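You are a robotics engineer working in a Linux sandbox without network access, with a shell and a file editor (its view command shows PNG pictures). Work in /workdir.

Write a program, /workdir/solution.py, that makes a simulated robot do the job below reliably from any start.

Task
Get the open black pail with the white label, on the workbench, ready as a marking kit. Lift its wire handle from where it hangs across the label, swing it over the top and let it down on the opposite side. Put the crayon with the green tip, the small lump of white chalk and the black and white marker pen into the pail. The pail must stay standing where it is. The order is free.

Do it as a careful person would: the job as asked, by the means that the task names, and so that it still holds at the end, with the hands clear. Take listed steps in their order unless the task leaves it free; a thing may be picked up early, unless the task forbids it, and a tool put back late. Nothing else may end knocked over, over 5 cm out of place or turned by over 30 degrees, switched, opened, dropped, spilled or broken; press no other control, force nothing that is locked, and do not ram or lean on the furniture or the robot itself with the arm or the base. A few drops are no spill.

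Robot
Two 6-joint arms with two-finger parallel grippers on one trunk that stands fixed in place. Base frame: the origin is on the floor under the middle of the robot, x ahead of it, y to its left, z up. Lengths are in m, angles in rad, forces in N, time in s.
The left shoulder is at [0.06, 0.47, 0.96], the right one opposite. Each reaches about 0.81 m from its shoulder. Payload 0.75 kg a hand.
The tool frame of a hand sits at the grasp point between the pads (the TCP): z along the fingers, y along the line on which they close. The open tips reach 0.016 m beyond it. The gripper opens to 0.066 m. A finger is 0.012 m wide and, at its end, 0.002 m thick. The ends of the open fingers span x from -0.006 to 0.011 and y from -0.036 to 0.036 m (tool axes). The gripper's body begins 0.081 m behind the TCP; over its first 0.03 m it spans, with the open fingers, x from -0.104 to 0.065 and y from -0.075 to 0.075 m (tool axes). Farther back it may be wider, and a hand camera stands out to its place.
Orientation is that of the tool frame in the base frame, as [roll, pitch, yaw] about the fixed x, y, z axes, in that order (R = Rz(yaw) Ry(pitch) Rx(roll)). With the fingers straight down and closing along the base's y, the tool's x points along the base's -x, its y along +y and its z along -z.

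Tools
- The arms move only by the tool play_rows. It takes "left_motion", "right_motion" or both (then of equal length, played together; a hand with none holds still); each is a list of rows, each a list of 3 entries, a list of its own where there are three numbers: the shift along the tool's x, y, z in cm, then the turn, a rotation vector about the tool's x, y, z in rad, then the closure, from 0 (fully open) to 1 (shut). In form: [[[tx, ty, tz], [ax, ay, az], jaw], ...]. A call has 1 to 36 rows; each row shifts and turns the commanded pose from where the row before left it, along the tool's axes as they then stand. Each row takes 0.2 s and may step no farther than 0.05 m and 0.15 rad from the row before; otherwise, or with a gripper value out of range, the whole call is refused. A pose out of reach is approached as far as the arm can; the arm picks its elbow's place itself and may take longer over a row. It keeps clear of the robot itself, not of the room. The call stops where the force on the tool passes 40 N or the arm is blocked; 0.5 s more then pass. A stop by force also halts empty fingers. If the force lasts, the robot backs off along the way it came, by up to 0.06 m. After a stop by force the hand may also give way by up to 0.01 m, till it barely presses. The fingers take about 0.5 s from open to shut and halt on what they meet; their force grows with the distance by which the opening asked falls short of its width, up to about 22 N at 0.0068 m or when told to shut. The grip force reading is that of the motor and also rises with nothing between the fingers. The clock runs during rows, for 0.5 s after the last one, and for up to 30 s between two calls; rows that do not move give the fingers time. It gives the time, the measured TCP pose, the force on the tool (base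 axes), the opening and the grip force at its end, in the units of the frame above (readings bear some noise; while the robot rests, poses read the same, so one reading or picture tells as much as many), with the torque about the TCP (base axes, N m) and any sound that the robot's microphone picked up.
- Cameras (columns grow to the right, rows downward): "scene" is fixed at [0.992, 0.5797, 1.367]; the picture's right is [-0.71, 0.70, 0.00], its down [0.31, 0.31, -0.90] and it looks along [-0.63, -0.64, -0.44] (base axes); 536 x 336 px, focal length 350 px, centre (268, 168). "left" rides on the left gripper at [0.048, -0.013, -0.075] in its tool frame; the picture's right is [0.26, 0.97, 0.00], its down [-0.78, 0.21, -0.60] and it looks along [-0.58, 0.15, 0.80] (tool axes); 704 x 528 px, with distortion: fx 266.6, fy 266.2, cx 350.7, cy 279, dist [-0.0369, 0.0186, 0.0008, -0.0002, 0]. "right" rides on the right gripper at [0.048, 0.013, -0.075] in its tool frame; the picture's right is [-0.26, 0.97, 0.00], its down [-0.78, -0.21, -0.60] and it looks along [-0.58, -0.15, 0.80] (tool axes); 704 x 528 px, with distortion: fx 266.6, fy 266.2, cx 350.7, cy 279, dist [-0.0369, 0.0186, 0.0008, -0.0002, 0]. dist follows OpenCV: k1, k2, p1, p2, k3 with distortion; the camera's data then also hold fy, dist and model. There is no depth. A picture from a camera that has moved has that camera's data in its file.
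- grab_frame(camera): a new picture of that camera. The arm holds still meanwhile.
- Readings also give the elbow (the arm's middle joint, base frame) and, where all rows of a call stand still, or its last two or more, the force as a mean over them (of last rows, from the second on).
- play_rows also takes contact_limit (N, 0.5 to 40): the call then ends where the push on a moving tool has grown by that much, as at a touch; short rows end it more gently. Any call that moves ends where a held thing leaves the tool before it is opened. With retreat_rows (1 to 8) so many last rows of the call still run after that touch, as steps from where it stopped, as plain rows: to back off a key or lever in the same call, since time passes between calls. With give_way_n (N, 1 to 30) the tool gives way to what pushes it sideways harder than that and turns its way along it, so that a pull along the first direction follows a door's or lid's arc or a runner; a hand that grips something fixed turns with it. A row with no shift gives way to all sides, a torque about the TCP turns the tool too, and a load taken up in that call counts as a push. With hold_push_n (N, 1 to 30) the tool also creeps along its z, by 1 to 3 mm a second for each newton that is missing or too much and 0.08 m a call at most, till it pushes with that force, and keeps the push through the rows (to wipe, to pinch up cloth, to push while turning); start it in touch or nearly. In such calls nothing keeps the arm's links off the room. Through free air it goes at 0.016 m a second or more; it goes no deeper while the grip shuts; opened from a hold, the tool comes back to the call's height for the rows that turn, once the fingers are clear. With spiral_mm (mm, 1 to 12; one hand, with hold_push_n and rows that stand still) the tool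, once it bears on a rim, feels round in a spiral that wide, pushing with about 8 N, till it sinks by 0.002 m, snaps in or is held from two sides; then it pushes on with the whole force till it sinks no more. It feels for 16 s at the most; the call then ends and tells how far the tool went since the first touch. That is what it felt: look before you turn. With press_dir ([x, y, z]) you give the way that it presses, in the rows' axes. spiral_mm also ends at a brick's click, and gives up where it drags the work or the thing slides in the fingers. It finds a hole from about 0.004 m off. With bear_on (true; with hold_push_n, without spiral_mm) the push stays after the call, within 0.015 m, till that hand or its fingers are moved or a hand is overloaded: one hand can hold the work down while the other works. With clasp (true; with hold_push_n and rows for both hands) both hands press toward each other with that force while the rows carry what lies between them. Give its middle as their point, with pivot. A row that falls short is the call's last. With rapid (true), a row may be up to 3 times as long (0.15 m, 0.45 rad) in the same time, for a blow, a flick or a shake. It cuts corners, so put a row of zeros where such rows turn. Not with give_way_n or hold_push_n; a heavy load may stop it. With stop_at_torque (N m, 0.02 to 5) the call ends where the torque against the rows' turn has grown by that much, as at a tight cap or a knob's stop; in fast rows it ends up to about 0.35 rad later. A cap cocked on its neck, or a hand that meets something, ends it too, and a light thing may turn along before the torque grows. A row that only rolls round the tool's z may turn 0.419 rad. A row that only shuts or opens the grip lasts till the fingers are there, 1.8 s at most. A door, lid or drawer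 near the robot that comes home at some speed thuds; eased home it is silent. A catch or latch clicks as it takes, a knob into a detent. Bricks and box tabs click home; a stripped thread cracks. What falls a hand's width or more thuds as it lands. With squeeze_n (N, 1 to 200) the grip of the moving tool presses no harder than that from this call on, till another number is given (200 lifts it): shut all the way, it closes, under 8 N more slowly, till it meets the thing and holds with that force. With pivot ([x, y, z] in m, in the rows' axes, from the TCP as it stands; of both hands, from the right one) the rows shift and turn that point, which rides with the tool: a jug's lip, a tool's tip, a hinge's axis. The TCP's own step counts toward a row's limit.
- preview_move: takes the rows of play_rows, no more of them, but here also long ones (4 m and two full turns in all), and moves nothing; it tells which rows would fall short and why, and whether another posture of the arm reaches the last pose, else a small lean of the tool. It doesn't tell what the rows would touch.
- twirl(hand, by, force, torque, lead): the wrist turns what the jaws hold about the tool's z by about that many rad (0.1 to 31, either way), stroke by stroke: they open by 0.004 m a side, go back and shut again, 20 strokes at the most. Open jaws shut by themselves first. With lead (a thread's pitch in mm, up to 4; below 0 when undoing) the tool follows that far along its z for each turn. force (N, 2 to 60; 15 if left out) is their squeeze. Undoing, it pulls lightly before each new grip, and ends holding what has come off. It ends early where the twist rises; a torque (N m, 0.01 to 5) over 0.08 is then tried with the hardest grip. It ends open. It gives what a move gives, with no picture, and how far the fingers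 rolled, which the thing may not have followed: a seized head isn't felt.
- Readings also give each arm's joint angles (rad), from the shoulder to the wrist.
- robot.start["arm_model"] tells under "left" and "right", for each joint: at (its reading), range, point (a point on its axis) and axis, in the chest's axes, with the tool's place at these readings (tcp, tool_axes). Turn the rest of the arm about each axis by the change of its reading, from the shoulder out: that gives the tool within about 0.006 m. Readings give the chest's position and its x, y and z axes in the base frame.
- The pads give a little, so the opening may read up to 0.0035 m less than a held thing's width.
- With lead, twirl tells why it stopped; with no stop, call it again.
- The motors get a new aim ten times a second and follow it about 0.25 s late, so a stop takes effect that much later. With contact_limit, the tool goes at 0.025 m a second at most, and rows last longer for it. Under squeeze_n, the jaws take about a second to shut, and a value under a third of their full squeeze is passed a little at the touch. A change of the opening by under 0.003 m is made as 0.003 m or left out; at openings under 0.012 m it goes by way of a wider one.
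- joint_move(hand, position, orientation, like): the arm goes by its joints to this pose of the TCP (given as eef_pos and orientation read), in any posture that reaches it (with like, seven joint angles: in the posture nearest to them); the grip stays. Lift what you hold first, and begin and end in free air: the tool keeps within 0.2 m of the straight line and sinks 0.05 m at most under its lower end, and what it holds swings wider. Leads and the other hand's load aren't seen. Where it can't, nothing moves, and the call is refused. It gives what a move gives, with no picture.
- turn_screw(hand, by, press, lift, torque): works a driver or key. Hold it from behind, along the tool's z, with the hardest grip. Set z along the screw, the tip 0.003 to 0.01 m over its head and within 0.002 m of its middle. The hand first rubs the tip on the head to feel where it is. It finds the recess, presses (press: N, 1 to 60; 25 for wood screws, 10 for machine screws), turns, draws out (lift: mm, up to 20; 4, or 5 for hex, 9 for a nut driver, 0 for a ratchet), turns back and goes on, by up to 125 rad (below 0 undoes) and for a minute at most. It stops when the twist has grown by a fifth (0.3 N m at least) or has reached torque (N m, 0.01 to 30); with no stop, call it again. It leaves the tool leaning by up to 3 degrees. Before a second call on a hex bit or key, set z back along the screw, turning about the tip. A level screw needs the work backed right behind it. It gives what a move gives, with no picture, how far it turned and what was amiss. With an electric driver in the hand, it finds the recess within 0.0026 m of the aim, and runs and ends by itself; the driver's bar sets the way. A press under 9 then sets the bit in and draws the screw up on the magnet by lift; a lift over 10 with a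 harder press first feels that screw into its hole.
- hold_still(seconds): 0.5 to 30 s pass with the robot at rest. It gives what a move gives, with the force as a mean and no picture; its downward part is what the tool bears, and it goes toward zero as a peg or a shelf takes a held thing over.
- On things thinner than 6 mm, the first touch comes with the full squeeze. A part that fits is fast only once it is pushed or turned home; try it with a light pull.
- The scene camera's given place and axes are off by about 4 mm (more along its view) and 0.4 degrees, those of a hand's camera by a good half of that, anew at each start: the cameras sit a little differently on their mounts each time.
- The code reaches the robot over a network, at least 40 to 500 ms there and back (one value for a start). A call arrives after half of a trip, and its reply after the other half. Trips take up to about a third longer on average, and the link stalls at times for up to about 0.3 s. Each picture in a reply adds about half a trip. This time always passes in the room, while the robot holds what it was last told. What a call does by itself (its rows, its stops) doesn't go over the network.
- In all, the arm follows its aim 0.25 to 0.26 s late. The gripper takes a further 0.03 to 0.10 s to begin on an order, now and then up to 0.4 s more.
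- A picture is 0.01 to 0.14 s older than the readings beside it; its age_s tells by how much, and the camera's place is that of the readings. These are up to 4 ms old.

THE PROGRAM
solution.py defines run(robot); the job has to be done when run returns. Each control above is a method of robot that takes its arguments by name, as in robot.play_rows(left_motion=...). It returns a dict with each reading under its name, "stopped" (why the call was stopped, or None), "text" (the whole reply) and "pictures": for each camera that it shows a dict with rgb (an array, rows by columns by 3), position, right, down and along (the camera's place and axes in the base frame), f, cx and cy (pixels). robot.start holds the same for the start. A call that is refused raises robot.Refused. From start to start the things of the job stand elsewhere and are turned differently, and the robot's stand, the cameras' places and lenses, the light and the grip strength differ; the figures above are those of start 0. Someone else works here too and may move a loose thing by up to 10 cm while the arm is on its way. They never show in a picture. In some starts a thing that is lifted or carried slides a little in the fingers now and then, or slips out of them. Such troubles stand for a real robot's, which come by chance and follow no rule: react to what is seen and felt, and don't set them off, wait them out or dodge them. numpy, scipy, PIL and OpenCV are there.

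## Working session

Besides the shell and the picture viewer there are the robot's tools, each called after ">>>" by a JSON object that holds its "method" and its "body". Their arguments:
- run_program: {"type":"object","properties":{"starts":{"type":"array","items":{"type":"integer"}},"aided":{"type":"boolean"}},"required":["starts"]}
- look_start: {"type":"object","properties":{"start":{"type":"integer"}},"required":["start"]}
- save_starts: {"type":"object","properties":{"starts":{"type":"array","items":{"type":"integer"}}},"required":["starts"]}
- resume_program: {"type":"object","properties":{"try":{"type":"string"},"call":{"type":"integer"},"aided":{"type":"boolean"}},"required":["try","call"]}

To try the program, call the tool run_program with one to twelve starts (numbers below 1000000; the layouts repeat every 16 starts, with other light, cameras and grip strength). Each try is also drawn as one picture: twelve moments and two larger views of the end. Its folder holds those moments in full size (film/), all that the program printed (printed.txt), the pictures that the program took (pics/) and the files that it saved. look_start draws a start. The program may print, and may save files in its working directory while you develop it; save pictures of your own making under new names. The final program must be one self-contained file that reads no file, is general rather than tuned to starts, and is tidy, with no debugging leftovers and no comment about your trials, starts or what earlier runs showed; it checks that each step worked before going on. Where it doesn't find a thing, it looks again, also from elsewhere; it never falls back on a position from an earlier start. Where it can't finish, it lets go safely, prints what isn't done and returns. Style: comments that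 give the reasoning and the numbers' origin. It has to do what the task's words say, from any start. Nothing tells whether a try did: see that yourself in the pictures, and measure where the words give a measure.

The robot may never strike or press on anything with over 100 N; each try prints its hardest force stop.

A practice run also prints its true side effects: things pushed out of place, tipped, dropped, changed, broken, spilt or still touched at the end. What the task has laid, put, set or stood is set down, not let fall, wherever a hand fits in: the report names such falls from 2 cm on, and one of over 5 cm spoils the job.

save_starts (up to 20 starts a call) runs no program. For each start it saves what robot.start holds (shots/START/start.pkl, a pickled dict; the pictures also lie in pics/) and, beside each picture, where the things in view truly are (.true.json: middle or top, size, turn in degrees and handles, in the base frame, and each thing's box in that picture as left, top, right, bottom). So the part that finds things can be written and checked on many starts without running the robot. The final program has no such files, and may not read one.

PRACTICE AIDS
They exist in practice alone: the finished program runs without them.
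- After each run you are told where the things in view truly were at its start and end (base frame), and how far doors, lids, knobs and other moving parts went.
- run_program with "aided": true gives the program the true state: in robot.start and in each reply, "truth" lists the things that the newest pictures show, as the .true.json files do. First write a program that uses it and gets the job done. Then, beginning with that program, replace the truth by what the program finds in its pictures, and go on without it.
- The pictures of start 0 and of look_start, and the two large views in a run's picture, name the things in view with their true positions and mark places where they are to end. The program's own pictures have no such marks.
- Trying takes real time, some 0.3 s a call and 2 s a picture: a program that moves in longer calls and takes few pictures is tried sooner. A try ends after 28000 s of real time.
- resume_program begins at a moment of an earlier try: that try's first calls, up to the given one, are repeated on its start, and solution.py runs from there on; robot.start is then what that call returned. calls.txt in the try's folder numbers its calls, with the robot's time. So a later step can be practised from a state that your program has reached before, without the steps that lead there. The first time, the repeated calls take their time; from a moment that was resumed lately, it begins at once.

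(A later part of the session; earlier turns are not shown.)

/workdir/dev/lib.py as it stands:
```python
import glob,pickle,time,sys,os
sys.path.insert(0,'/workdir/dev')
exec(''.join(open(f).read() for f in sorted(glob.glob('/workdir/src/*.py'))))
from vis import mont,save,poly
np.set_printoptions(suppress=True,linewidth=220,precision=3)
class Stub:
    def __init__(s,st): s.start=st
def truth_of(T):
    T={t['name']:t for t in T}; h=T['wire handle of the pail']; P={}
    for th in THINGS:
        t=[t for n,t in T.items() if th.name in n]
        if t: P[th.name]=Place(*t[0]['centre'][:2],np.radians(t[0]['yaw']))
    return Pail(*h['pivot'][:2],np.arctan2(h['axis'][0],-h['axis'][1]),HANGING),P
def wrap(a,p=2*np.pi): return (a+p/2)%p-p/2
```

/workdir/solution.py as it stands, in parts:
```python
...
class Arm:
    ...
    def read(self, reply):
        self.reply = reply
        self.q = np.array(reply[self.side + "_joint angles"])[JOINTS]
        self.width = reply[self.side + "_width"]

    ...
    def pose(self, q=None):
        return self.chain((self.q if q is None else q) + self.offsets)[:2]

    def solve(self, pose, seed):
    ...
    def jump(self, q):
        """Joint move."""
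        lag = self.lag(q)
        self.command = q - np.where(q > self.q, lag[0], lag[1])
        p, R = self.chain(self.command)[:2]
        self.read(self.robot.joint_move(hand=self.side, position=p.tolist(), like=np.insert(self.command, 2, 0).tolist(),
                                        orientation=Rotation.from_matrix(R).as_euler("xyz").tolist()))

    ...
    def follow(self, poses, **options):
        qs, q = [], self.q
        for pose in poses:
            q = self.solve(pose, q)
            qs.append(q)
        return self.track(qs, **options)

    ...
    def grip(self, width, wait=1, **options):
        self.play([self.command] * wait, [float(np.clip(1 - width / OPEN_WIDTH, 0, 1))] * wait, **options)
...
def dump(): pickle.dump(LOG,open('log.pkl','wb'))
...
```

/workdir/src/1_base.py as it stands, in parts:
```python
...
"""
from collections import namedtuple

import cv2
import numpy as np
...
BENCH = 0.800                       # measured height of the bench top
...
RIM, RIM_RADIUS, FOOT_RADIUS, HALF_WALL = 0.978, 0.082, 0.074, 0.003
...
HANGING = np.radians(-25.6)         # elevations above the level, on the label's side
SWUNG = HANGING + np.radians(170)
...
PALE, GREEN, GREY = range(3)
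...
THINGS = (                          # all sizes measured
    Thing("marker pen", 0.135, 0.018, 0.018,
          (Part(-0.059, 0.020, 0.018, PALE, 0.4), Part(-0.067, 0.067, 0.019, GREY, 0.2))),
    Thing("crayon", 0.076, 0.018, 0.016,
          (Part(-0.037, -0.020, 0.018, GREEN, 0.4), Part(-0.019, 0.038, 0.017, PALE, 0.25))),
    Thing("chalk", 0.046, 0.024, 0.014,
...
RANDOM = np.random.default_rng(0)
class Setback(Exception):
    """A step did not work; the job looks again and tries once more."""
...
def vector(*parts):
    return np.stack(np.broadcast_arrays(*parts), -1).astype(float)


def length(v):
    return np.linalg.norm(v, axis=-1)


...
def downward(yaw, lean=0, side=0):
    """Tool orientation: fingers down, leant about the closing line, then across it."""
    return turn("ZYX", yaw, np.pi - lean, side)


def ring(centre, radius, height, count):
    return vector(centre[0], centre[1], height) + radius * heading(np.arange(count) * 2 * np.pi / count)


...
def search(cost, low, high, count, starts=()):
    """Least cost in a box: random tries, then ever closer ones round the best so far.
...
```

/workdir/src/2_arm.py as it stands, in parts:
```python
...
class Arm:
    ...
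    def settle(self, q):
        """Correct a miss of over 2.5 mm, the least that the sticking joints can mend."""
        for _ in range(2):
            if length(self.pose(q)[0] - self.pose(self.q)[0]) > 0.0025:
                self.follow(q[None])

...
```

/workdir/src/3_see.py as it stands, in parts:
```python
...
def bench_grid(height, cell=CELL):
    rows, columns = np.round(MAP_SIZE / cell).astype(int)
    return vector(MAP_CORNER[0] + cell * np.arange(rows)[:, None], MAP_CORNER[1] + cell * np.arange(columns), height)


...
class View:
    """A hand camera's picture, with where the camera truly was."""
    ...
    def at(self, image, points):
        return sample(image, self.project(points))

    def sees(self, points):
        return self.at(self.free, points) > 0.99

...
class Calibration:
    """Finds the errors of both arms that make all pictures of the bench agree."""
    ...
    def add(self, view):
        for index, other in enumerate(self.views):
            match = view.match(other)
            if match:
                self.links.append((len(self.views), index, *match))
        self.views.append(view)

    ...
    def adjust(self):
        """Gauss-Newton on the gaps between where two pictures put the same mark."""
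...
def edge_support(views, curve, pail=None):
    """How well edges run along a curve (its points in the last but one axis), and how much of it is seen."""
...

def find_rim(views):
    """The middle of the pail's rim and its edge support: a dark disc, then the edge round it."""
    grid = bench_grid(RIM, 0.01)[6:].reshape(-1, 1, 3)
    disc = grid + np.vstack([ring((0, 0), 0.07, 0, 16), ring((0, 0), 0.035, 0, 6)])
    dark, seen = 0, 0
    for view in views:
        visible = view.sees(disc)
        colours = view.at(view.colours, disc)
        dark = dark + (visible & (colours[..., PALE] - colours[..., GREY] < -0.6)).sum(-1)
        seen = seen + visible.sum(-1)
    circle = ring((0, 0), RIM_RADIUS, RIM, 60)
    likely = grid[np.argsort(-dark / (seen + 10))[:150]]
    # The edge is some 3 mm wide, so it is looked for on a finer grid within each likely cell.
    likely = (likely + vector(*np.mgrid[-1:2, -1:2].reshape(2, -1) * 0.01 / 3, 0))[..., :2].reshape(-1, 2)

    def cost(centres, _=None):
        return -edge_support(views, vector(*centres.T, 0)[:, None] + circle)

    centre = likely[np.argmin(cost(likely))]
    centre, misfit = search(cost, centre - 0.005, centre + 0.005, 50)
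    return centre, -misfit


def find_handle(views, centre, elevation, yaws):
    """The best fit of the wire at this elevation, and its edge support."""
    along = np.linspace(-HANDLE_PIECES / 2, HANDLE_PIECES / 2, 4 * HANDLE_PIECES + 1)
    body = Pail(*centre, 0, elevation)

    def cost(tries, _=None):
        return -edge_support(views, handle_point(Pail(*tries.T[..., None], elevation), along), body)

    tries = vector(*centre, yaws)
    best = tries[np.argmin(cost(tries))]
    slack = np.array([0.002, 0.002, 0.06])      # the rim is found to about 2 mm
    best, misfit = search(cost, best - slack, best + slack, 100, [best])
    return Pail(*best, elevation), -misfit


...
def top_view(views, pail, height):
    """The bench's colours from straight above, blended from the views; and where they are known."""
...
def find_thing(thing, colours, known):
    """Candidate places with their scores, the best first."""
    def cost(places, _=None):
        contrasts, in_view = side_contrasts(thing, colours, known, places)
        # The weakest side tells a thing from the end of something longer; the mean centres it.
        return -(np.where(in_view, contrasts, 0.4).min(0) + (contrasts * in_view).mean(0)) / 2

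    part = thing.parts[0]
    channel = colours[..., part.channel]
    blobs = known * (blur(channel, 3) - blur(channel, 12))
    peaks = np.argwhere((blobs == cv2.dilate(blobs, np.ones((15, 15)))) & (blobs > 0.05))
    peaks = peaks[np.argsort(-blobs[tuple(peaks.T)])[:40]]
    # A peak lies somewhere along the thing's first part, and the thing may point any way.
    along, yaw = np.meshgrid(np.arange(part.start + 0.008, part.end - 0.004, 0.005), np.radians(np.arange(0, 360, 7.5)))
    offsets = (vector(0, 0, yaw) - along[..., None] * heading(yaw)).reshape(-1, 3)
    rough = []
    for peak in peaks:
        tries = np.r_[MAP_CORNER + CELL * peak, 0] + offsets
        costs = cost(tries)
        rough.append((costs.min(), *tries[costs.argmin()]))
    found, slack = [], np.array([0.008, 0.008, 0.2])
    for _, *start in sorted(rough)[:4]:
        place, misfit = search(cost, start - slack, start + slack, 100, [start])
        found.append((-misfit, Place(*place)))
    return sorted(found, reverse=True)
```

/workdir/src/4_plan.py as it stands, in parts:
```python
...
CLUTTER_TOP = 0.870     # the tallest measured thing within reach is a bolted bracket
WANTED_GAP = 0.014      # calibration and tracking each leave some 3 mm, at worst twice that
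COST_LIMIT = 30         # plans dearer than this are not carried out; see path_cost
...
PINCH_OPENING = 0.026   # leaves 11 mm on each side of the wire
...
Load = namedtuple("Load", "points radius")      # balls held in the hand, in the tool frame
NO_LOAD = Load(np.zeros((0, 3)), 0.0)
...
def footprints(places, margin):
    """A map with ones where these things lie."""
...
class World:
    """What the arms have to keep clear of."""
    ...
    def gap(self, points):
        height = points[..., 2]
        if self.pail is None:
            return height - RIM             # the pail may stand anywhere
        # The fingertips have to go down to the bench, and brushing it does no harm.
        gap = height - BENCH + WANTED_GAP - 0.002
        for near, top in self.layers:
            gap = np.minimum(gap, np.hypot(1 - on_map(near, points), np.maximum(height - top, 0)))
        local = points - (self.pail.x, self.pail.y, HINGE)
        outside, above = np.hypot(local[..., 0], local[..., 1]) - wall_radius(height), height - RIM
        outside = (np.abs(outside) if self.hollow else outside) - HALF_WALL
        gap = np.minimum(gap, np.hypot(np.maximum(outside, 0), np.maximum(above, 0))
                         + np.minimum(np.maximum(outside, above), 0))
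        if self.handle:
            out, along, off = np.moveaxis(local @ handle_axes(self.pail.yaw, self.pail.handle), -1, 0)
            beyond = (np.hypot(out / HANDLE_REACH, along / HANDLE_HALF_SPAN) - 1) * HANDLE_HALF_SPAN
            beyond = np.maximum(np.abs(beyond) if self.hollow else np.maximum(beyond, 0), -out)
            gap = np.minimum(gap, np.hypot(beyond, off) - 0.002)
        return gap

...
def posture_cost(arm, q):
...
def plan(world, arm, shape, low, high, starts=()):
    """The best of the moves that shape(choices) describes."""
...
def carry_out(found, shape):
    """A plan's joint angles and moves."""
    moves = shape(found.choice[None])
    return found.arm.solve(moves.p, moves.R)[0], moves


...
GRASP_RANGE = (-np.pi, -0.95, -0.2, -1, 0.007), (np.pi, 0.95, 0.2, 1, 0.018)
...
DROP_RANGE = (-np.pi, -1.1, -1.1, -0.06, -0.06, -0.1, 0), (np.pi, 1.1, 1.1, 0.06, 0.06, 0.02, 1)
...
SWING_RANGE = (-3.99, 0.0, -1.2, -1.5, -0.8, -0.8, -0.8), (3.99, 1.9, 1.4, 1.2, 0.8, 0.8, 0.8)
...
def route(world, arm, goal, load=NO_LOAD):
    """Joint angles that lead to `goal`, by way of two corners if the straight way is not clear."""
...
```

```bash
cd /workdir
python3 - <<'E'
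s=open('src/4_plan.py').read()
s=s.replace('''        for near, top in self.layers:
''','''        gap = np.minimum(gap, np.hypot(np.maximum(points[..., 0] - PLATE_EDGE, 0), np.maximum(height - PLATE_TOP, 0)))
        for near, top in self.layers:
''')
s=s.replace('''WANTED_GAP = 0.014 ''','''PLATE_EDGE, PLATE_TOP = 0.19, 0.83      # the plate that the arms stand on, measured
WANTED_GAP = 0.014 ''')
open('src/4_plan.py','w').write(s)
s=open('src/3_see.py').read()
a=s.index('def find_rim'); b=s.index('def find_handle')
s=s[:a]+'''def dark_discs(views):
    """The 150 cells of a 0.01 m grid round which the rim's level looks darkest."""
    grid = bench_grid(RIM, 0.01).reshape(-1, 1, 3)
    disc = grid + np.vstack([ring((0, 0), 0.07, 0, 16), ring((0, 0), 0.035, 0, 6)])
    dark, seen = 0, 0
    for view in views:
        visible, colours = view.sees(disc), view.at(view.colours, disc)
        # PALE less GREY is about the red of a warm colour: here under 55 % of the wood's.
        dark = dark + (visible & (colours[..., PALE] - colours[..., GREY] < -0.6)).sum(-1)
        seen = seen + visible.sum(-1)
    return grid[np.argsort(-dark / (seen + 10))[:150], 0, :2]


def find_rim(views, cells):
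    """The middle of the pail's rim within these cells of 0.01 m, and its edge support."""
    circle = ring((0, 0), RIM_RADIUS, RIM, 60)

    def cost(centres, _=None):
        return -edge_support(views, vector(*centres.T, 0)[:, None] + circle)

    # The edge is some 3 mm wide, so it is looked for at nine places in each cell.
    tries = (cells[:, None] + np.mgrid[-1:2, -1:2].reshape(2, -1).T * 0.01 / 3).reshape(-1, 2)
    centre = tries[np.argmin(cost(tries))]
    centre, misfit = search(cost, centre - 0.005, centre + 0.005, 50, [centre])
    return centre, -misfit


'''+s[b:]
s=s.replace('''        for index, other in enumerate(self.views):
            match = view.match(other)
''','''        # The first ten pictures cover the whole bench; the latest are taken nearby.
        for index, other in enumerate(self.views):
            match = view.match(other) if index < 10 or index >= len(self.views) - 4 else None
''')
s=s.replace('''    return sorted(found, reverse=True)

''','''    return sorted(found, reverse=True)


def find_clutter(colours, places):
    """A map of what is greyer than wood, specks and the things themselves left out."""
    # Steel measured 0.4 to 0.6 greyer than wood, stains and shadows under 0.15.
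    grey = np.uint8(colours[..., GREY] > 0.22) & (1 - footprints(places, 0.008))
    return cv2.morphologyEx(grey, cv2.MORPH_OPEN, np.ones((5, 5)))

''')
open('src/3_see.py','w').write(s)
s=open('src/1_base.py').read()
s=s.replace("from collections import namedtuple\n","from collections import namedtuple\nfrom functools import partial\n")
open('src/1_base.py','w').write(s)
E
cat > src/5_job.py <<'E'
# ---------------------------------------------------------------- the job

PARKED = np.array([0, -0.3, 1.6, 0, 1.6, 0])    # high above the arm's own side, out of the other's way

# TCP place and downward() angles in degrees for the left hand; the right mirrors them.
# Together they show all of the bench within reach past a pail anywhere in its middle, and
# their wrists differ enough to tell the joints' errors apart.
SURVEY = ((0.32, 0.33, 1.09, -105, -15, 5), (0.27, 0.05, 1.13, -20, 15, 0), (0.46, 0.34, 1.09, 5, 30, 20),
          (0.44, 0.31, 1.20, 95, -45, -10), (0.38, 0.35, 1.17, 15, 5, 30))

# Least scores, each midway between what the real thing and anything else measured.
RIM_SEEN, WIRE_SEEN, THING_SEEN = 0.3, 0.25, 0.68

THING_SQUEEZE = 12      # N; ample for things of some 20 g, and far from crushing chalk
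WIRE_SQUEEZE = 4        # N; lifts the handle, yet lets the wire turn between the pads


class Job:
    def __init__(self, robot):
        self.robot = robot
        self.arms = [Arm(robot, "left"), Arm(robot, "right")]
        self.calibration = Calibration(self.arms)
        self.pail, self.clutter, self.places = None, None, {}
        self.views = []             # those of the latest survey
        self.stowed = set()

    def world(self, without=None, **options):
        places = {thing: place for thing, place in self.places.items() if thing is not without}
        return World(self.pail, self.clutter, places, **options)

    # ---- moving and looking

    def park(self, arm):
        if np.abs(arm.q - PARKED).max() > 0.1:
            arm.follow(route(self.world(), arm, PARKED))

    def go(self, arm, q, load=NO_LOAD):
        for other in self.arms:
            if other is not arm:
                self.park(other)
        arm.follow(route(self.world(), arm, q, load))

    def look(self, arm):
        view = View(arm, self.robot.grab_frame(camera=arm.side)["pictures"][arm.side])
        self.calibration.add(view)
        return view

    def survey(self):
        """Photograph the bench, and find the pail, its handle, the things and the clutter."""
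        views = []
        for arm in self.arms:
            arm.grip(0)             # shut fingers hide the least
            for x, y, z, *angles in SURVEY:
                left = 1 if arm.side == "left" else -1
                q = arm.solve(np.array([x, left * y, z]), downward(*np.radians(angles) * (left, 1, left)))
                if self.calibration.support(arm) >= 3 or self.views:
                    # What an earlier survey missed may show from elsewhere: turn and lift the hand a little.
                    q += RANDOM.uniform([-0.1, -0.1, 0, 0, -0.1, -0.3], [0.1, 0, 0, 0, 0.1, 0.3]) * bool(self.views)
                self.go(arm, q)
                views.append(self.look(arm))
        self.views = views
        self.calibration.adjust()
        if min(self.calibration.support(arm) for arm in self.arms) < 3:
            raise Setback("too few pictures match to calibrate the arms")
        pail = self.find_pail(views)
        colours, known = top_view(views, pail, BENCH + 0.012)
        found = {thing: find_thing(thing, colours, known) for thing in THINGS}
        self.places = {thing: best[0][1] for thing, best in found.items() if best and best[0][0] > THING_SEEN}
        self.pail, self.clutter = pail, find_clutter(colours, self.places)
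        self.stowed -= set(self.places)

    def find_pail(self, views):
        centre, support = find_rim(views, dark_discs(views))
        if support < RIM_SEEN:
            raise Setback("the pail is not to be seen")
        # The handle falls by its weight, so it lies at one of its two stops.
        if self.pail is None:
            fits = [find_handle(views, centre, HANGING, np.radians(np.arange(0, 360, 2)))]
        else:
            yaws = self.pail.yaw + np.radians(np.arange(-30, 31, 2))
            fits = [find_handle(views, centre, elevation, yaws) for elevation in (HANGING, SWUNG)]
        pail, support = max(fits, key=lambda fit: fit[1])
        if support < WIRE_SEEN:
            raise Setback("the handle is not to be seen")
        return pail

    # ---- the things

    def approach(self, thing):
        """Hover over a thing and see that it still lies there. Returns the plan for taking it."""
        for _ in range(3):
            place, world = self.places[thing], self.world(without=thing)
            shape = partial(grasp_moves, thing, place)
            grasp = min((plan(world, arm, shape, *GRASP_RANGE) for arm in self.arms), key=lambda found: found.cost)
            if grasp.cost > COST_LIMIT:
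                raise Setback(f"no hand can get at the {thing.name}")
            grasp.arm.grip(OPEN)
            self.go(grasp.arm, carry_out(grasp, shape)[0][0])
            view = self.look(grasp.arm)
            self.calibration.adjust()
            found = find_thing(thing, *top_view([view], self.pail, BENCH + 0.012))
            # Where the thing is expected, less of it in view will do.
            found = [seen for score, seen in found
                     if score > THING_SEEN - 0.2 * (length(np.subtract(seen, place)[:2]) < 0.015)]
            if not found:
                raise Setback(f"the {thing.name} is no longer where it was")
            swivel = (found[0].yaw - place.yaw + np.pi / 2) % np.pi - np.pi / 2
            self.places[thing] = found[0]._replace(yaw=place.yaw + swivel)
            if length(np.subtract(found[0], place)[:2]) < 0.015 and abs(swivel) < 0.25:
                # Close enough to go on from here, with the same grasp touched up.
                low, high = np.array(GRASP_RANGE)
                slack = np.array([0.1, 0.1, 0.1, 0.3, 0.004])
                low[0], high[0] = -np.inf, np.inf
                grasp = plan(world, grasp.arm, partial(grasp_moves, thing, self.places[thing]),
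                             np.maximum(grasp.choice - slack, low), np.minimum(grasp.choice + slack, high))
                if grasp.cost < COST_LIMIT:
                    return grasp
        raise Setback(f"the {thing.name} does not stay where it is seen")

    def plan_drop(self, arm, load, opening):
        drop = plan(self.world(hollow=True), arm, partial(drop_moves, self.pail, load, opening), *DROP_RANGE)
        if drop.cost > COST_LIMIT:
            raise Setback(f"the {arm.side} hand cannot get over the pail")
        return drop

    def stow(self, thing):
        if thing not in self.places:
            raise Setback(f"the {thing.name} is not to be seen")
        grasp = self.approach(thing)
        arm = grasp.arm
        way_down, moves = carry_out(grasp, partial(grasp_moves, thing, self.places[thing], steps=8))
        opening = moves.opening.item()
        load = Load(moves.load.points[0, 0], thing.width / 2)
        drop = self.plan_drop(arm, load, opening)       # nothing is taken up that cannot be delivered

        arm.grip(opening)
        arm.follow(way_down)
        if length(arm.pose(arm.q)[0] - moves.p[0, -1]) > 0.010:
            raise Setback(f"the fingers met something over the {thing.name}")
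        arm.settle(way_down[-1])
        arm.grip(0, squeeze_n=THING_SQUEEZE)
        self.check_held(arm, thing)
        del self.places[thing]
        arm.follow(way_down[::-1])
        self.check_held(arm, thing)
        self.deliver(thing, drop, load, opening)

    def check_held(self, arm, thing):
        if not 0.6 * thing.height < arm.width < min(thing.length + 0.005, OPEN - 0.005):
            raise Setback(f"the {thing.name} is not between the fingers")

    def deliver(self, thing, drop, load, opening):
        arm = drop.arm
        for _ in range(3):
            self.go(arm, carry_out(drop, partial(drop_moves, self.pail, load, opening))[0][0], load)
            self.check_held(arm, thing)
            view = self.look(arm)
            self.calibration.adjust()
            cells = self.pail[:2] + np.mgrid[-11:12, -11:12].reshape(2, -1).T * 0.01
            centre, support = find_rim([view], cells)
            shift = length(centre - self.pail[:2])
            if support > RIM_SEEN / 2 or True:
                break
        way_in, _ = carry_out(drop, partial(drop_moves, self.pail, load, opening, steps=8))
        arm.follow(way_in)
        self.check_held(arm, thing)
        arm.grip(opening)
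        arm.follow(way_in[::-1])
        self.stowed.add(thing)

    # ---- the handle

    def swing(self):
        world = self.world(handle=False)
        swing, flip = min(((plan(world, arm, partial(swing_moves, self.pail, flip), *SWING_RANGE), flip)
                           for arm in self.arms for flip in (0, 1)), key=lambda option: option[0].cost)
        if swing.cost > COST_LIMIT:
            raise Setback("no hand can swing the handle")
        arm = swing.arm
        arm.grip(PINCH_OPENING)
        self.go(arm, carry_out(swing, partial(swing_moves, self.pail, flip))[0][0])
        view = self.look(arm)
        self.calibration.adjust()
        self.pail = self.find_pail(self.views + [view])

        # 5 degrees, 0.01 m, a row.
        path, _ = carry_out(swing, partial(swing_moves, self.pail, flip, steps=(6, 35, 4)))
        way_in, arc, way_out = path[:7], path[7:41], path[41:]
        arm.follow(way_in)
        # Rising a step first makes the lower finger meet the wire first, which is free to go up.
        arm.follow(arc[:1])
        arm.grip(0, squeeze_n=WIRE_SQUEEZE)
        if not 0.0012 < arm.width < 0.008:
            raise Setback("the wire is not between the fingers")
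        arm.follow(arc[1:-2])
        # The fingers part over the last steps, so that the handle sinks onto its stop unforced.
        arm.follow(arc[-2:], np.array([0.016, PINCH_OPENING]))
        arm.follow(way_out)

    # ---- all together

    def let_go(self, arm):
        """Open the fingers where they are and draw them back the way they point."""
        if np.abs(arm.q - PARKED).max() > 0.1:
            arm.grip(min(arm.width + 0.02, OPEN))
            p, R = arm.pose(arm.q)
            way_out = arm.solve(p - np.linspace(0.01, 0.06, 6)[:, None] * R[:, 2], R)
            if posture_cost(arm, way_out) < COST_LIMIT:
                arm.follow(way_out)
            self.park(arm)
        arm.jump(PARKED)

    def attempt(self, step, *arguments):
        try:
            step(*arguments)
            return True
        except (Setback, self.robot.Refused) as setback:
            print("Setback:", setback)
            for arm in self.arms:
                self.let_go(arm)
            return False

    def run(self):
        for arm in self.arms:
            arm.jump(PARKED)
        for _ in range(10):
            if not self.attempt(self.survey):
                continue
            missing = [thing for thing in THINGS if thing not in self.stowed]
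            if missing:
                for thing in missing:
                    if not self.attempt(self.stow, thing):
                        break
            elif self.pail.handle != SWUNG:
                self.attempt(self.swing)
            else:
                break
        for arm in self.arms:
            self.park(arm)


def run(robot):
    Job(robot).run()
E
cat > dev/tail.py <<'E'


# ======================= development log (not part of the final program)
import pickle, time, traceback
np.set_printoptions(suppress=True, linewidth=200, precision=3)
_OUT = open('out.txt', 'w'); _LOG = []; _T = {}; _J = []; _CLK = [0]
def say(*a): print('%5.0f' % _CLK[0], *a, file=_OUT, flush=True)
def _mm(v): return (np.asarray(v) * 1e3).round(1)
def _wrap(name, after, cls=None):
    f = getattr(cls, name) if cls else globals()[name]
    def g(*a, **k):
        r = f(*a, **k); after(r, *a, **k); return r
    if cls: setattr(cls, name, g)
    else: globals()[name] = g
def _true(key):
    return next((t for n, t in _T.items() if key in n), None)
class _Robot:
    def __init__(s, r): s.r, s.start, s.Refused, s.n = r, r.start, r.Refused, 0
    def __getattr__(s, name):
        def f(**k):
            r = getattr(s.r, name)(**k); s.n += 1; _CLK[0] = r.get('clock', _CLK[0])
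            for t in r.get('truth') or []: _T[t['name']] = t
            if name == 'grab_frame':
                arm = _J[0].arms[k['camera'] == 'right']
                pic = dict(r['pictures'][k['camera']]); pic['rgb'] = np.asarray(pic['rgb'], np.uint8)
                _LOG.append(dict(side=arm.side, q=arm.q.copy(), width=arm.width, pic=pic, truth=dict(_T), caller=[f.name for f in traceback.extract_stack()[-5:-1]], call=s.n))
            if r.get('stopped'): say('STOP call', s.n, r['stopped'][:90])
            if 'heard' in r.get('text', ''): say('heard', r['text'].split('heard')[1][:30].replace('\n', ' '))
            return r
        return f
def _a_rim(r, views, cells):
    t = _true('primer pail'); say('rim n=%d' % len(views), '%.2f' % r[1], 'vs truth', t and _mm(r[0] - t['centre'][:2]), 'vs last', _J[0].pail and _mm(r[0] - _J[0].pail[:2]))
def _a_handle(r, views, centre, el, yaws):
    t = _true('wire handle'); say('wire el=%.0f %.2f' % (np.degrees(el), r[1]), _mm(r[0][:2] - centre), t and 'dyaw %.1f now %s' % (np.degrees((r[0].yaw - np.arctan2(t['axis'][0], -t['axis'][1]) + np.pi) % (2 * np.pi) - np.pi), t['now']))
def _a_thing(r, thing, *a):
    t = _true(thing.name); say('thing', thing.name[:6], [(round(float(s), 2), *([_mm(np.array(p[:2]) - t['centre'][:2]).round().tolist()] if t else [])) for s, p in r[:3]], t and r and 'dyaw %.0f' % ((np.degrees(r[0][1].yaw) - t['yaw'] + 90) % 180 - 90))
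def _a_plan(r, world, arm, shape, *a, **k):
    if r.cost < 60: say('plan', shape.func.__name__[:5], arm.side[0], '%.1f' % r.cost, r.choice.round(2))
def _a_follow(r, arm, path, *a):
    who = traceback.extract_stack()[-3].name
    if who not in ('go', 'park'):
        (p, R), (g, G) = arm.pose(arm.q), arm.pose(path[-1])
        say('  follow', who, 'call', arm.robot.n, 'miss', _mm(p - g), '%.1fdeg' % np.degrees(Rotation.from_matrix(R.T @ G).magnitude()), 'w %.4f' % arm.width)
def _a_grip(r, arm, o, **k):
    if k: say('  grip %.4f' % arm.width)
def _a_survey(r, job): say('survey', [job.calibration.support(a) for a in job.arms], *[np.degrees(a.errors[:6]).round(1) for a in job.arms], *[_mm(a.errors[12:15]) for a in job.arms], 'call', job.robot.n)
_wrap('find_rim', _a_rim); _wrap('find_handle', _a_handle); _wrap('find_thing', _a_thing); _wrap('plan', _a_plan)
_wrap('follow', _a_follow, Arm); _wrap('grip', _a_grip, Arm); _wrap('survey', _a_survey, Job)
_print = print
def print(*a, **k):
    _print(*a, **k)
    if 'file' not in k: say('PRINT', *a)
def run(robot):
    t0 = time.time()
    for t in robot.start.get('truth') or []: _T[t['name']] = t
    _J.append(Job(_Robot(robot)))
    try: _J[0].run()
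    except BaseException: say(traceback.format_exc()); raise
    finally:
        say('real %.0f s' % (time.time() - t0))
        pickle.dump(dict(start={k: v for k, v in robot.start.items() if k != 'pictures'}, looks=_LOG), open('log.pkl', 'wb'))
E
cat > build.sh <<'E'
#!/bin/bash
cd /workdir; cat src/*.py > solution.py; [ "$1" = -d ] && cat dev/tail.py >> solution.py; python3 -m py_compile solution.py && rm -rf __pycache__; wc -l solution.py
E
chmod +x build.sh; ./build.sh -d
cat > dev/fake.py <<'E'
# dry run: perfect kinematic robot, no pictures; only checks the first survey's motion code
from lib import *
st=pickle.load(open('shots/2/start.pkl','rb'))
class Fake:
    start=st; Refused=ZeroDivisionError
    def joint_move(s,hand,position,orientation,like): s.q=np.array(like); return s.rep(hand)
    def play_rows(s,**k):
        h=[x for x in k if 'motion' in x][0][:-7]; a=J.arms[h=='right']; s.q=np.insert(a.command,2,0); print(h,len(k[h+'_motion']),a.pose(a.command)[0]); return s.rep(h)
    def rep(s,h): return {'stopped':None,h+'_joint angles':s.q,h+'_width':0.}
    def grab_frame(s,camera): return st
J=Job(Fake())
for a in J.arms: a.jump(PARKED)
try: J.survey()
except Setback as e: print(e)
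E
python3 dev/fake.py
```

```text
1215 solution.py
left 1 [0.361 0.472 1.157]
left 23 [0.318 0.331 1.089]
left 19 [0.269 0.045 1.137]
left 15 [0.456 0.342 1.104]
left 20 [0.44  0.311 1.205]
left 15 [0.375 0.351 1.177]
right 1 [ 0.362 -0.472  1.157]
left 6 [0.362 0.471 1.155]
right 23 [ 0.318 -0.331  1.089]
right 19 [ 0.269 -0.045  1.137]
right 15 [ 0.456 -0.342  1.104]
right 20 [ 0.44  -0.311  1.205]
right 15 [ 0.375 -0.351  1.177]
the pail is not to be seen
```

```bash
cd /workdir && ls && ls runs && wc -l src/*.py dev/*.py && cat build.sh
```

```text
build.sh
dev
m.png
m2.png
m_left.png
m_right.png
m_scene.png
m_z.png
pics
runs
shots
solution.py
src
start0
002_start0
003_start0
004_start0
005_start11
005_start2
006_start0
006_start5
007_start5
008_start2
009_start14
010_start14
011_start14
012_start17
012_start2
012_start22
012_start31
013_start2
014_start17
014_start22
014_start25
014_start31
015_start17
015_start2
  148 src/1_base.py
  167 src/2_arm.py
  338 src/3_see.py
  258 src/4_plan.py
  243 src/5_job.py
   71 dev/ba.py
   77 dev/ba2.py
   75 dev/ba3.py
   34 dev/base.py
   13 dev/dbg.py
   12 dev/f1.py
   14 dev/fake.py
   28 dev/kin.py
   21 dev/kin2.py
   14 dev/lib.py
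   11 dev/o1.py
   16 dev/o2.py
   18 dev/o3.py
  140 dev/p_motion.py
   13 dev/t1.py
   19 dev/t2.py
   26 dev/t3.py
   21 dev/t4.py
   61 dev/tail.py
   27 dev/vis.py
 1865 total
#!/bin/bash
cd /workdir; cat src/*.py > solution.py; [ "$1" = -d ] && cat dev/tail.py >> solution.py; python3 -m py_compile solution.py && rm -rf __pycache__; wc -l solution.py
```

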